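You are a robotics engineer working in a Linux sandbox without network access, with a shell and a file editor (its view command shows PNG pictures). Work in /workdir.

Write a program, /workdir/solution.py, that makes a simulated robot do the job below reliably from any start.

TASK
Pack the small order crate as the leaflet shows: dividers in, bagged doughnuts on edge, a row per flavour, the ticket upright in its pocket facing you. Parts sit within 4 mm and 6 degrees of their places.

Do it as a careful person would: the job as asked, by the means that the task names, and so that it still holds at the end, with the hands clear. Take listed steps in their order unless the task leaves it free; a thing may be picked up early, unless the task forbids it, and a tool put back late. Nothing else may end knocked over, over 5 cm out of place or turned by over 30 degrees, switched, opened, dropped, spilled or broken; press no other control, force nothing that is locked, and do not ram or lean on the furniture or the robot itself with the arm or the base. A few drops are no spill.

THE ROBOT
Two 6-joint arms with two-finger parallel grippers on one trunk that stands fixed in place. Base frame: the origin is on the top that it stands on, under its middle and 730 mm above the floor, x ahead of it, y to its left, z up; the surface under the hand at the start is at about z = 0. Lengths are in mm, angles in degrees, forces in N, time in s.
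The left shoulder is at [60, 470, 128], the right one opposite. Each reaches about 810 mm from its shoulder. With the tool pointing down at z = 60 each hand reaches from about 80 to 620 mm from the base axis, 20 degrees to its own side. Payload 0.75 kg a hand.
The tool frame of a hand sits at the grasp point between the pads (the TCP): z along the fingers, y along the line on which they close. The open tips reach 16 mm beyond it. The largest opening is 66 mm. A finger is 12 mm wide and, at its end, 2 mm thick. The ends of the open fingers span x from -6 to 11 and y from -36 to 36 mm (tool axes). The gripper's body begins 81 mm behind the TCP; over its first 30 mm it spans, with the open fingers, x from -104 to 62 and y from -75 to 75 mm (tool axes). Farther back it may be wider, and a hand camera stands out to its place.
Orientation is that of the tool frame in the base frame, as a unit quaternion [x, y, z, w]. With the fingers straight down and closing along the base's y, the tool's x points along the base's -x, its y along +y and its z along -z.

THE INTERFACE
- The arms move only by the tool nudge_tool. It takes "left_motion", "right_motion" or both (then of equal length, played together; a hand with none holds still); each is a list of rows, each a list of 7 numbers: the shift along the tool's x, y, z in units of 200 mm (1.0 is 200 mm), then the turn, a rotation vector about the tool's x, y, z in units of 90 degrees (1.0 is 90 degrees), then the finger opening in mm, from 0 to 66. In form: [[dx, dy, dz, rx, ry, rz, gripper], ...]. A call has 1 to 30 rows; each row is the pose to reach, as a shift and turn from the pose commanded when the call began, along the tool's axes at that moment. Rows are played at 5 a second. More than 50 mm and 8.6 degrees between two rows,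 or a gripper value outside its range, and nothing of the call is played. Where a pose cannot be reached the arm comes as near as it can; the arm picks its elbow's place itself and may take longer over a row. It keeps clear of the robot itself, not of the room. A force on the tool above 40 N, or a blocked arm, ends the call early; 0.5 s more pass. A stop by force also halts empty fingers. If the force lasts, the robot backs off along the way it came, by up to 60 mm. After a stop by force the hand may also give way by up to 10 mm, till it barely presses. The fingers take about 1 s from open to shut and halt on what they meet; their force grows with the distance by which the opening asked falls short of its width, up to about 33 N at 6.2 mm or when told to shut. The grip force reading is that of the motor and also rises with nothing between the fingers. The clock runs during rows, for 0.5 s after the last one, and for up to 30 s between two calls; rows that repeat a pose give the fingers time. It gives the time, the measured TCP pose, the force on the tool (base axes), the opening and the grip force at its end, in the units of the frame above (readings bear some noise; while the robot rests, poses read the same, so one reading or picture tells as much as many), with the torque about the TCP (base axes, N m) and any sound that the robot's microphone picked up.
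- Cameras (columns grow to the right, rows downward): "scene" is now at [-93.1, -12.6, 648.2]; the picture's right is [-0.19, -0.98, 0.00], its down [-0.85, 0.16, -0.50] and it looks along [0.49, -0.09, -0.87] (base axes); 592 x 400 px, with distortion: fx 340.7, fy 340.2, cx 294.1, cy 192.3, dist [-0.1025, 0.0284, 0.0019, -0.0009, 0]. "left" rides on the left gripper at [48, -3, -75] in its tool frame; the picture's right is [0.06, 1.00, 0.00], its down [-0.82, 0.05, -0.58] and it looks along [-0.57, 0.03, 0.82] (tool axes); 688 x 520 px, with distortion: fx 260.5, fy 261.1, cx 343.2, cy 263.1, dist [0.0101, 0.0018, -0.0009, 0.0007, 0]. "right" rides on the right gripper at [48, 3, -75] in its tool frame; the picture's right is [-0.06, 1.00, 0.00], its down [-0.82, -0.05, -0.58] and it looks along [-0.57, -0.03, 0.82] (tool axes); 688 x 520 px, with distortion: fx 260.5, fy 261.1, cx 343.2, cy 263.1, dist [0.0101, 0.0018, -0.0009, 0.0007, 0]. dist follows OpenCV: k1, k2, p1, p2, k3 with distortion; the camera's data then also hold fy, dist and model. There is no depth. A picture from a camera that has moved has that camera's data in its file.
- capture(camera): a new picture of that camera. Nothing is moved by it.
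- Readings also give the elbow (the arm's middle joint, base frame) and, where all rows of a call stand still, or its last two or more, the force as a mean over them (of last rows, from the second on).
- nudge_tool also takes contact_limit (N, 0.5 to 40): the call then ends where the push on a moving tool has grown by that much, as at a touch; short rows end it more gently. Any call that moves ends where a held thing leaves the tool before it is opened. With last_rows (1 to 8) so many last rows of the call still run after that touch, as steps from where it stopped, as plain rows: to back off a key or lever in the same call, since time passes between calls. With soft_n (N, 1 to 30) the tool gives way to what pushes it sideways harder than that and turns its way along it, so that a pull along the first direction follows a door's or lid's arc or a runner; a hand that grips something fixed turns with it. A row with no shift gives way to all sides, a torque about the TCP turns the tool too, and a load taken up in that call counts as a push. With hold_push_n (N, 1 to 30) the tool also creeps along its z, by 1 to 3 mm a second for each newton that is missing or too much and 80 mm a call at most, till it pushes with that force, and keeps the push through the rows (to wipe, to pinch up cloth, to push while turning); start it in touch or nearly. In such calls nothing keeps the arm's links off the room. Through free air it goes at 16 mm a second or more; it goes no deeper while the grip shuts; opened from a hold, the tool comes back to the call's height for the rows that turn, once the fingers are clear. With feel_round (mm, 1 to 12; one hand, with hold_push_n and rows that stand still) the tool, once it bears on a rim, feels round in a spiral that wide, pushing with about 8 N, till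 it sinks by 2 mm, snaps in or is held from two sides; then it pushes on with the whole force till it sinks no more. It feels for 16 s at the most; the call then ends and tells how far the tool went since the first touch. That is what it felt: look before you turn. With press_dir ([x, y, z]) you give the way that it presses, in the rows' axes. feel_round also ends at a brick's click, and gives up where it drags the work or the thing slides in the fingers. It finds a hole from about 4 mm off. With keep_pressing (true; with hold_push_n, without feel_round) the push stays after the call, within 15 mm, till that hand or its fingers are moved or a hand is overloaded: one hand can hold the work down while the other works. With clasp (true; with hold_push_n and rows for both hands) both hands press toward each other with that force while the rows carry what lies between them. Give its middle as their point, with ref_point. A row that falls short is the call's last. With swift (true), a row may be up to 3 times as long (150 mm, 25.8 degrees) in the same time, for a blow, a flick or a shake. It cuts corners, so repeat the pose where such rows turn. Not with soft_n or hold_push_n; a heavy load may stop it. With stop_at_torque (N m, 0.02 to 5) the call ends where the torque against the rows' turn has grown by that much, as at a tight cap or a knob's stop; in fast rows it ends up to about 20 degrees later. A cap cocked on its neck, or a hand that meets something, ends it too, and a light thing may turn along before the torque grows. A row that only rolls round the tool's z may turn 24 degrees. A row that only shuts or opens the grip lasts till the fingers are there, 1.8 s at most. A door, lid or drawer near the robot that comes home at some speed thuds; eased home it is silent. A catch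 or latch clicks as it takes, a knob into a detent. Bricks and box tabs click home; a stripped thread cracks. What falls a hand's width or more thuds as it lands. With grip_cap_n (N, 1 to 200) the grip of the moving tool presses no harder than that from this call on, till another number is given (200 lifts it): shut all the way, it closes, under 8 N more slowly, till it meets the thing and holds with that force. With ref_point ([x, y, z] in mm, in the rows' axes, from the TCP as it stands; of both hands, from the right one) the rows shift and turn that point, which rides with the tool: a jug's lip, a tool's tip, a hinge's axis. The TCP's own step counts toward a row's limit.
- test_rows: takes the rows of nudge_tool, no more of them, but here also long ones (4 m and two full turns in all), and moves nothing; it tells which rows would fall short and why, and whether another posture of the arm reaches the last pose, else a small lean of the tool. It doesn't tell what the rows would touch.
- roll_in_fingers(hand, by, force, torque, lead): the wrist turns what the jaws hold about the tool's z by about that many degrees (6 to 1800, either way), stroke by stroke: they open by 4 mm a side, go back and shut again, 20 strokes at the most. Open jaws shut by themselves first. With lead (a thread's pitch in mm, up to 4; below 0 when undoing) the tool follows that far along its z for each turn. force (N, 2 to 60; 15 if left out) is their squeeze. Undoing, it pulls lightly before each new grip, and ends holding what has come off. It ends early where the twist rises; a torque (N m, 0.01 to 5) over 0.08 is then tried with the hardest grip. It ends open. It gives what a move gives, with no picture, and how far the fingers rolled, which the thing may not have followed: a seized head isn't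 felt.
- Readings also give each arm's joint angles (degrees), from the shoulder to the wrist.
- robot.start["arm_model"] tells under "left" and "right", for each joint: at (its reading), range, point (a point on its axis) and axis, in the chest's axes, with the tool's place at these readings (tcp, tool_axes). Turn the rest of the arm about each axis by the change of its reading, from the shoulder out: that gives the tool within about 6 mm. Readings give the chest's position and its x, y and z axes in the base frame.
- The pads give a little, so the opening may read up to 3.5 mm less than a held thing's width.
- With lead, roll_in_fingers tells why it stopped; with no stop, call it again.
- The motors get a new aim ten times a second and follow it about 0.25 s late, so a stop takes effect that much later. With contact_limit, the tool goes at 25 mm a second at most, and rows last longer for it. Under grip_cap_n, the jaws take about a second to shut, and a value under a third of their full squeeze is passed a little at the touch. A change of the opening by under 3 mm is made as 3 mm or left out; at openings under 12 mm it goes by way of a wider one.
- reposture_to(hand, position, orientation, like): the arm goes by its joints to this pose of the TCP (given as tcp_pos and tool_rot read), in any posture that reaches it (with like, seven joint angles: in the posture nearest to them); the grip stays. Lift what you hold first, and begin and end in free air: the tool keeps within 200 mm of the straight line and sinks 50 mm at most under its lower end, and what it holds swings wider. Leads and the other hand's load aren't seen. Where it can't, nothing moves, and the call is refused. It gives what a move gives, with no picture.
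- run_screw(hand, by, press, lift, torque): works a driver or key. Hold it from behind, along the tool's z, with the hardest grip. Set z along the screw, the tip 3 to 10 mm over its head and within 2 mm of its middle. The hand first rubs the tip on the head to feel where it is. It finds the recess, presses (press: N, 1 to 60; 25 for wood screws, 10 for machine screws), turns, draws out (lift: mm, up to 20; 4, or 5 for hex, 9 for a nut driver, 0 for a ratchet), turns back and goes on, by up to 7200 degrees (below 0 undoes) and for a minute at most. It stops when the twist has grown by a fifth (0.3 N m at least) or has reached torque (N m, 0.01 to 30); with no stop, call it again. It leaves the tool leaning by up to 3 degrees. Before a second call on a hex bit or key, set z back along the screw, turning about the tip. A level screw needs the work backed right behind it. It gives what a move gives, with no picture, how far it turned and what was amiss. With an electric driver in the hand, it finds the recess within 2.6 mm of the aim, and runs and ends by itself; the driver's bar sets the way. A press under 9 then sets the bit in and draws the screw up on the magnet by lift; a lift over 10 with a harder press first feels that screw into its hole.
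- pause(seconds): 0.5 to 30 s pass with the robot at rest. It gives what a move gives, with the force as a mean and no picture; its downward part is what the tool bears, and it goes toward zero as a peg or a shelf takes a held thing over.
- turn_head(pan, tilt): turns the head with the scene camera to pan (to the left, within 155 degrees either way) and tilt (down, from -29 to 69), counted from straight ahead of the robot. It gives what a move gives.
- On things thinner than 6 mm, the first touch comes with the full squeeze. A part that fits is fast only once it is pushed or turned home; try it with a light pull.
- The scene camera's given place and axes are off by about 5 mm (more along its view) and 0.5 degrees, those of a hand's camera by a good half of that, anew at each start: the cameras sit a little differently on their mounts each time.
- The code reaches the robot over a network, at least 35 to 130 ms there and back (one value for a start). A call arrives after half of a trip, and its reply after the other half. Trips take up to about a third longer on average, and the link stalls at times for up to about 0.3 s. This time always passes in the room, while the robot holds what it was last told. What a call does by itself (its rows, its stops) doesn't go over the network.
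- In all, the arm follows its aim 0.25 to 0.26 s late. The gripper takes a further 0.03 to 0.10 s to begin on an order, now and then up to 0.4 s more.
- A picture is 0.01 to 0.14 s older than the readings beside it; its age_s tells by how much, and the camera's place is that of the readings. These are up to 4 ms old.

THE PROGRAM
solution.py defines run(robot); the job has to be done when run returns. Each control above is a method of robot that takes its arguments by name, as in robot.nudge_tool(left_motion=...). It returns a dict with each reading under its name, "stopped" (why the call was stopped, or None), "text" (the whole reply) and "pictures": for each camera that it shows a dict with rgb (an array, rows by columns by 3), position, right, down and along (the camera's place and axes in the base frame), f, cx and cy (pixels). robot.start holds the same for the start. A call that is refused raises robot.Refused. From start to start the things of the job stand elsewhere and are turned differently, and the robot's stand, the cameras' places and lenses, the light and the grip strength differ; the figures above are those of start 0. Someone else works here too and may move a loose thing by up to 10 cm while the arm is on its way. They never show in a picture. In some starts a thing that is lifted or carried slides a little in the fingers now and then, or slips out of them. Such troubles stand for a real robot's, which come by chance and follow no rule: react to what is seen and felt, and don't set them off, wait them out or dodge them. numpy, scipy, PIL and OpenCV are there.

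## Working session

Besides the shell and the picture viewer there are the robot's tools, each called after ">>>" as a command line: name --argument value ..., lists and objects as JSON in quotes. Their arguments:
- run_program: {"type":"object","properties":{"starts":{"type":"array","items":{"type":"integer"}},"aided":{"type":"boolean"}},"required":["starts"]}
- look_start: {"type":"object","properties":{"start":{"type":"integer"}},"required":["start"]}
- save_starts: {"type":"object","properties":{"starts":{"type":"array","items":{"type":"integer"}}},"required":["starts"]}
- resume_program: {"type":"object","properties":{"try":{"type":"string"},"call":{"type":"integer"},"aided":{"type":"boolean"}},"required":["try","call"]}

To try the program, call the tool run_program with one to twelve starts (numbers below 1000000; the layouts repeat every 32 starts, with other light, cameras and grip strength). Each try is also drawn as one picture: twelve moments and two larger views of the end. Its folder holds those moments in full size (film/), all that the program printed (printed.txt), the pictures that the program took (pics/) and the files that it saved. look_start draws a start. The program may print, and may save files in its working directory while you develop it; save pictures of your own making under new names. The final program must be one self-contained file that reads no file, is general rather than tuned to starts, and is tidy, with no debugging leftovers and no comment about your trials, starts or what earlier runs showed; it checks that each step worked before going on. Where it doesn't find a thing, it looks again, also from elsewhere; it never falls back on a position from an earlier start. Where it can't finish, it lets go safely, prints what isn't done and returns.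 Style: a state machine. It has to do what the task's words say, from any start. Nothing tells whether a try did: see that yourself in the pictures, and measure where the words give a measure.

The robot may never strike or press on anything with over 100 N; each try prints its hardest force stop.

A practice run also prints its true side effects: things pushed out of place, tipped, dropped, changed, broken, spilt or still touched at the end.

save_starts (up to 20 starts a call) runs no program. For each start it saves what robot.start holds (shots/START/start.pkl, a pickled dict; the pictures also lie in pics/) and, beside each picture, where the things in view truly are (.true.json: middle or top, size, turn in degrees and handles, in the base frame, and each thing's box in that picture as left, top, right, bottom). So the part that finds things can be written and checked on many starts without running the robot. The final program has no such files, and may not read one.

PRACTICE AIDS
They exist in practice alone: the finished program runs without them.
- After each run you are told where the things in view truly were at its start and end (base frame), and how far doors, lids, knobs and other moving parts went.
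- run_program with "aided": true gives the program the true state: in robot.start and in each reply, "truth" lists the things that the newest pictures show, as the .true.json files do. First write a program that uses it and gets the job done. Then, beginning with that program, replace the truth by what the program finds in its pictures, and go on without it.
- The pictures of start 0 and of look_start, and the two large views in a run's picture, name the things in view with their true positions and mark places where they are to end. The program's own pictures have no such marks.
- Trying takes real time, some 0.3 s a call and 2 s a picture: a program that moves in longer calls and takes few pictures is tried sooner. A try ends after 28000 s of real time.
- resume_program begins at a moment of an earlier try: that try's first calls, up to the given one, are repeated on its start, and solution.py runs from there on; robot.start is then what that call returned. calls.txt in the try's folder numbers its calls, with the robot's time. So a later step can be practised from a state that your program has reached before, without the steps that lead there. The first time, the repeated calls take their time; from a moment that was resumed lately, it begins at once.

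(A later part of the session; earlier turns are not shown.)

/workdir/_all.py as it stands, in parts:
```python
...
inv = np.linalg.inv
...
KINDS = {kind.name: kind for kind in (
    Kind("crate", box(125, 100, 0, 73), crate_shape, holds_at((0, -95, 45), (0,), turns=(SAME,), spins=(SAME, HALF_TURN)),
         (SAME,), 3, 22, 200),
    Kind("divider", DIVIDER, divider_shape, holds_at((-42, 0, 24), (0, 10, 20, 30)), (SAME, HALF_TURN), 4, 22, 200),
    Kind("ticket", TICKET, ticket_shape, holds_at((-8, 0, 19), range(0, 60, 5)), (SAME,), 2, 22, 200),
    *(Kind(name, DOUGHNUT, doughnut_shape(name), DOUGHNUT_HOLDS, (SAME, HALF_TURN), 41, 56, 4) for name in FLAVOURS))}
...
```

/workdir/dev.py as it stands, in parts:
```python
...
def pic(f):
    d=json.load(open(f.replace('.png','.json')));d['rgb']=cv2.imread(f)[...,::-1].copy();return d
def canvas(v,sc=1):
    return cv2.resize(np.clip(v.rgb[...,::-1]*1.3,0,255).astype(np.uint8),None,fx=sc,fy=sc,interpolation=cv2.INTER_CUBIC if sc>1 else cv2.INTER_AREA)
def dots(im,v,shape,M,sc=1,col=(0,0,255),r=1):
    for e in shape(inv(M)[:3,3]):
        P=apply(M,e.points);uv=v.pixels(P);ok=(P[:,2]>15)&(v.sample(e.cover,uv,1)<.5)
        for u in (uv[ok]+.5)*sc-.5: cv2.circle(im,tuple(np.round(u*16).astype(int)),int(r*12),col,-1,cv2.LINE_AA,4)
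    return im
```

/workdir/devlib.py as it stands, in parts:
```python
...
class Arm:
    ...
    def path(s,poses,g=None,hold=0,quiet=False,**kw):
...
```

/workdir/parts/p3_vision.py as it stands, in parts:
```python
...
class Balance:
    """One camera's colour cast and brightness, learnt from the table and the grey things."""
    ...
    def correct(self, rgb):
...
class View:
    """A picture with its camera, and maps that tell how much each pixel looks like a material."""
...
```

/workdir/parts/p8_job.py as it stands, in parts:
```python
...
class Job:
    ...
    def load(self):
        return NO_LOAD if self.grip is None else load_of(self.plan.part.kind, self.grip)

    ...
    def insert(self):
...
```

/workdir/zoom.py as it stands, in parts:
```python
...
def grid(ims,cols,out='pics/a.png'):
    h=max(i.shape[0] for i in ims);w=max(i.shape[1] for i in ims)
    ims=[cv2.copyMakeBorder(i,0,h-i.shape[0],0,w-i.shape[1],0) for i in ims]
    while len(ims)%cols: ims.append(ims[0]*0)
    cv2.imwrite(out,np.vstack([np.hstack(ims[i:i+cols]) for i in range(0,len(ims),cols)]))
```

```bash
cd /workdir && cat x_dev.py dev.py build.py lay.py t_o.py; ls runs/011_start2/pics | tail -5
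```

```text
# ---- development harness: logs against the truth when it is there
import pickle, time, traceback
np.set_printoptions(precision=1, suppress=True, linewidth=200)
LOG = []
class Spy:
    def __init__(s, robot): s._r, s.start, s.Refused, s.n, s.pics, s.truth, s.t = robot, robot.start, robot.Refused, 0, 0, robot.start.get("truth"), 0
    def __getattr__(s, name):
        def call(**kw):
            r = getattr(s._r, name)(**kw); s.n += 1
            s.truth = r.get("truth", s.truth); s.t = r.get("time_s", s.t)
            odd = {k: v for k, v in r.items() if v and k not in s.start and k not in ("truth", "pictures", "text") and "allow a turn" not in k}
            if odd: say("  reply", name, odd)
            LOG.append(("call", s.n, name, {k: v for k, v in kw.items() if "motion" not in k}, {k: v for k, v in r.items() if k not in ("pictures", "text")}))
            return r
        return call
LINES = []
def say(*a): LINES.append(" ".join(str(x) for x in a))
def true_pose(t):
    n = t["name"]
    if "order crate" in n: return standing(*t["centre"][:2], 0, t["yaw"]) @ shift(y=-3.5)
    return standing(*t["centre"], t["yaw"] + 90 * n.endswith("divider"))
def versus(job, name, pose):
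    T = [t for t in job.robot.truth or [] if name + " doughnut" in t["name"] or t["name"].endswith(name)]
    if not T: return ""
    t = min(T, key=lambda t: norm(true_pose(t)[:3, 3] - pose[:3, 3])); P = true_pose(t)
    if abs(wrap(yaw_of(P) - yaw_of(pose))) > 90: P = P @ HALF_TURN
    return "true-err %s tilt %s" % (between(P, pose)[[0, 1, 2, 5]], t["tilt"])
def rel(job, name, pose, crate):
    T = [t for t in job.robot.truth or [] if "order crate" in t["name"]]
    return versus(job, name, true_pose(T[0]) @ (HALF_TURN if abs(wrap(T[0]["yaw"] - yaw_of(crate))) > 90 else SAME) @ inv(crate) @ pose) if T else ""
def note(job, what, view, value, guess=None):
    tag = "[%d] %s" % (job.robot.n, what)
    if view is not None: LOG.append((what, job.robot.n, view.camera, view.pose, view.doubt, value and tuple(value), guess, job.plan and job.plan.part and job.plan.part.kind.name))
    if what == "fingers": say(tag, "%.2f" % value.share)
    elif what == "crate": say(tag, view.camera, "%.2f" % value.share, between(guess, value.pose))
    elif what == "part": say(tag, "%.2f" % value.share, between(guess, value.pose), versus(job, job.plan.part.kind.name, value.pose))
    elif what == "held": say(tag, "%.2f" % value.share, between(guess, value.pose), rel(job, job.plan.part.kind.name, job.arm.tool @ inv(job.grip), job.crate.pose))
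    elif what == "check": say(tag, "%.2f" % value.share, between(guess, value.pose), rel(job, job.plan.place.kind.name, guess, job.crate.pose))
    elif what == "plan":
        if value.side: T = value.hold.tool; say(tag, value.part.kind.name, value.part.pose[:2, 3], value.side, "lean %.0f" % np.degrees(np.arctan2(-T[2, 0], -T[2, 2])), value.hold.square, "cost %.1f" % value.cost, value.place.name if value.place else value.goal[:2, 3], versus(job, value.part.kind.name, value.part.pose))
    elif what in ("entered", "seated"): say(tag, value, change_of(inv(job.seat) @ job.arm.tool @ inv(job.grip)), "w", job.arm.width)
    elif what == "carried": job.look(job.plan.side); say(tag, versus(job, job.plan.part.kind.name, job.arm.tool @ inv(job.grip)))
    else: say(tag, value)
Job.note = note
_run = run
def run(robot):
    t0 = time.process_time(); spy = Spy(robot)
    try: _run(spy)
    except Exception: say(traceback.format_exc()[-700:]); print(traceback.format_exc()[-400:])
    open("notes.txt", "w").write("\n".join(LINES) + "\n"); pickle.dump(LOG, open("log.pkl", "wb"))
    print("cpu %.0f" % (time.process_time() - t0))
import build,json,glob,pickle,time,os
open('/workdir/_all.py','w').write(build.source())
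from _all import *
from zoom import crop,grid
np.set_printoptions(precision=2,suppress=True,linewidth=200)
def pic(f):
    d=json.load(open(f.replace('.png','.json')));d['rgb']=cv2.imread(f)[...,::-1].copy();return d
def canvas(v,sc=1):
    return cv2.resize(np.clip(v.rgb[...,::-1]*1.3,0,255).astype(np.uint8),None,fx=sc,fy=sc,interpolation=cv2.INTER_CUBIC if sc>1 else cv2.INTER_AREA)
def dots(im,v,shape,M,sc=1,col=(0,0,255),r=1):
    for e in shape(inv(M)[:3,3]):
        P=apply(M,e.points);uv=v.pixels(P);ok=(P[:,2]>15)&(v.sample(e.cover,uv,1)<.5)
        for u in (uv[ok]+.5)*sc-.5: cv2.circle(im,tuple(np.round(u*16).astype(int)),int(r*12),col,-1,cv2.LINE_AA,4)
    return im
import glob,sys
def source(skip=()):
    return ''.join(open(f).read() for f in sorted(glob.glob('/workdir/parts/p*.py')) if not any(k in f for k in skip))
if __name__=='__main__':
    s=source()+''.join(open(f).read() for f in sys.argv[1:])
    open('/workdir/solution.py','w').write(s.rstrip()+'\n')
import json,pickle,numpy as np
def things(s):
    out=[]
    for c in ['scene','left','right']:
        for t in json.load(open(f'shots/{s}/pics/000_{c}.true.json'))['things']:
            if not any(o['name']==t['name'] and o['centre']==t['centre'] for o in out): out.append(t)
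    return out
if __name__=='__main__':
  for s in range(32):
    d=pickle.load(open(f'shots/{s}/start.pkl','rb'))
    T=things(s)
    def f(n): return [(int(t['centre'][0]),int(t['centre'][1]),int(t['yaw'])) for t in T if n in t['name']]
    print(s,'cr',f('order crate'),'dv',f('divider'),'tk',f('ticket'),'sh',d['arm_model']['left']['point'][1],d['arm_model']['right']['point'][1],d['chest position'], [len(f(n)) for n in ['straw','choc','pine','blueb']])
from dev import *
from lay import things
def cut(v,P,ov,r=28,k=3.3):
    u=v.project(np.array(P,float)).astype(int);im=canvas(v,k)
    for sh,M,col in ov: dots(im,v,sh,inv(v.pose)@M,k,col,1.2)
    im=cv2.copyMakeBorder(im,300,300,300,300,0);u=(u*k).astype(int)+300;r=int(r*k);return im[u[1]-r:u[1]+r,u[0]-r:u[0]+r]
if __name__=='__main__':
  ims=[]
  for s in(24,31,15,2,7):
    v=View('scene',pic(f'shots/{s}/pics/000_scene.png'),Balance());t=[t for t in things(s) if 'ticket' in t['name']][0]
    F=find_tickets(v);g=locate(v,ticket_in_block_shape,standing(*t['centre'],t['yaw']),on_table(10,.1),rounds=3);print(s,F[0].share,g.share)
    ims.append(np.vstack([cut(v,t['centre'],[(ticket_in_block_shape,F[0].pose,(255,0,0))],30,3.2),cut(v,t['centre'],[(ticket_in_block_shape,g.pose,(0,0,255))],30,3.2)]))
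  v=View('scene',pic(f'shots/21/pics/000_scene.png'),Balance());a=cut(v,(400,-445,46),[],60,1.6);v.rgb=v['blue'][...,None]*np.full(3,200,np.float32);ims.append(np.vstack([a,cut(v,(400,-445,46),[],60,1.6)]))
  grid(ims,6)
312_right.png
316_left.json
316_left.png
318_left.json
318_left.png
```

```bash
cd /workdir && tail -12 runs/011_start2/calls.txt | cut -c1-200; export OMP_NUM_THREADS=1 OPENBLAS_NUM_THREADS=1; cat > t_n.py <<'E'
from dev import *
import sys
run=sys.argv[1];L=pickle.load(open(f'runs/{run}/log.pkl','rb'))
def show(run,L,idx,sc=1):
    fs=sorted(glob.glob(f'runs/{run}/pics/*.png'))
    return fs
print([ (l[0],l[1],l[2]) for l in L if l[0]!='call'][-5:])
print([ (l[1],l[2]) for l in L if l[0]=='call' and l[2]=='capture'][-5:])
print(sorted(glob.glob(f'runs/{run}/pics/*.png'))[-8:],len(glob.glob(f'runs/{run}/pics/*.png')))
E
python t_n.py 011_start2; cat zoom.py
```

```text
268 572.4 s nudge_tool
269 576.8 s nudge_tool
270 577.6 s nudge_tool
271 578.8 s nudge_tool
272 581.0 s nudge_tool
273 582.6 s nudge_tool
274 582.7 s capture
275 589.5 s nudge_tool
276 594.7 s nudge_tool
277 594.8 s capture
278 596.9 s nudge_tool
279 597.0 s capture
[('held', 265, 'right'), ('crate', 274, 'right'), ('check', 274, 'right'), ('part', 277, 'left'), ('part', 279, 'left')]
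[(256, 'capture'), (265, 'capture'), (274, 'capture'), (277, 'capture'), (279, 'capture')]
['runs/011_start2/pics/279_right.png', 'runs/011_start2/pics/289_right.png', 'runs/011_start2/pics/291_right.png', 'runs/011_start2/pics/293_right.png', 'runs/011_start2/pics/303_right.png', 'runs/011_start2/pics/312_right.png', 'runs/011_start2/pics/316_left.png', 'runs/011_start2/pics/318_left.png'] 54
import cv2,numpy as np
def crop(f,x0,y0,x1,y1,sc,gam=1.0):
    im=cv2.imread(f) if isinstance(f,str) else f
    im=im[y0:y1,x0:x1]
    im=cv2.resize(im,None,fx=sc,fy=sc,interpolation=cv2.INTER_CUBIC)
    im=np.clip((im/255.)**gam*255,0,255).astype(np.uint8)
    st=20 if sc<5 else 10
    for x in range(-(-x0//st)*st,x1,st): X=int((x-x0+.5)*sc);cv2.line(im,(X,0),(X,6),(0,255,255));cv2.putText(im,str(x),(X-10,18),0,.35,(0,255,255))
    for y in range(-(-y0//st)*st,y1,st): Y=int((y-y0+.5)*sc);cv2.line(im,(0,Y),(6,Y),(0,255,255));cv2.putText(im,str(y),(8,Y+4),0,.35,(0,255,255))
    return im
def grid(ims,cols,out='pics/a.png'):
    h=max(i.shape[0] for i in ims);w=max(i.shape[1] for i in ims)
    ims=[cv2.copyMakeBorder(i,0,h-i.shape[0],0,w-i.shape[1],0) for i in ims]
    while len(ims)%cols: ims.append(ims[0]*0)
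    cv2.imwrite(out,np.vstack([np.hstack(ims[i:i+cols]) for i in range(0,len(ims),cols)]))
```

View /workdir/runs/011_start2/film.png

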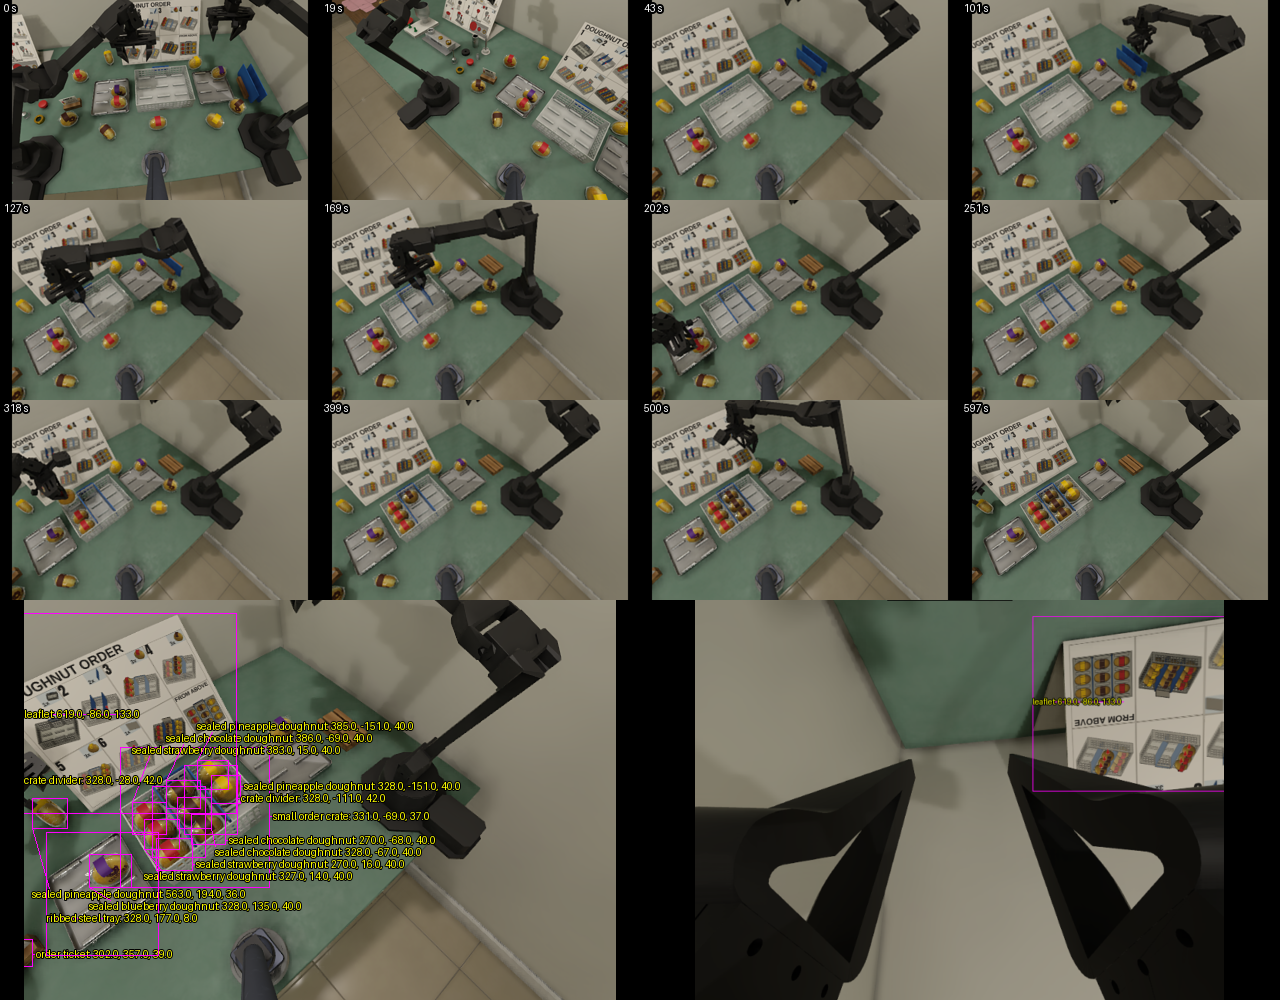

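```bash
cd /workdir && export OMP_NUM_THREADS=1 OPENBLAS_NUM_THREADS=1; cat > t_n.py <<'E'
from dev import *
import sys
class Run:
    def __init__(s,run):
        s.dir=glob.glob(f'runs/{run}*')[0];s.L=pickle.load(open(s.dir+'/log.pkl','rb'))
        fs=[f for f in sorted(glob.glob(s.dir+'/pics/*.png')) if not os.path.basename(f).startswith('000')]
        caps=[(l[1],l[3]['camera']) for l in s.L if l[0]=='call' and l[2]=='capture']
        s.files={};k=0
        for n,c in caps:
            while k<len(fs) and c not in os.path.basename(fs[k]): k+=1
            if k<len(fs): s.files[n]=(c,fs[k]);k+=1
        s.bal={}
    def view(s,n):
        c,f=s.files[n]
        if c not in s.bal:
            s.bal[c]=Balance()
            for cc,ff in [x for x in s.files.values() if x[0]==c][:8]: s.bal[c].correct(pic(ff)['rgb'])
        v=View(c,pic(f),s.bal[c])
        for l in s.L:
            if l[0]!='call' and l[1]==n: v.pose,v.doubt=l[3],l[4]
        return v
    def notes(s,n=None,what=None): return [l for l in s.L if l[0]!='call' and (n is None or l[1]==n) and (what is None or l[0]==what)]
    def overlay(s,n,sc=1):
        v=s.view(n);im=canvas(v,sc)
        for l in s.notes(n):
            if not l[5]: continue
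            P=l[5][0]
            if l[0]=='crate': dots(im,v,crate_shape,P,sc,(255,0,255))
            elif l[0]=='held': dots(im,v,KINDS[l[7]].shape,P,sc,(0,255,255))
            elif l[0] in('part','check'): dots(im,v,ticket_in_block_shape if l[7]=='ticket' and l[0]=='part' else KINDS[l[7]].shape,inv(v.pose)@P,sc,(255,0,0))
        cv2.putText(im,str(n),(5,20),0,.7,(0,255,255),2)
        return im
if __name__=='__main__':
    R=Run(sys.argv[1]);sc=float(os.environ.get('SC',1))
    grid([R.overlay(int(n),sc) for n in sys.argv[2:]],int(os.environ.get('C',2)))
E
python t_n.py 011 277 279; python - <<'E'
import sys;sys.path.insert(0,'/workdir')
from t_n import *
R=Run('011');print(len(R.files),list(R.files.items())[-3:])
E
```

```text
51 [(274, ('right', 'runs/011_start2/pics/312_right.png')), (277, ('left', 'runs/011_start2/pics/316_left.png')), (279, ('left', 'runs/011_start2/pics/318_left.png'))]
```

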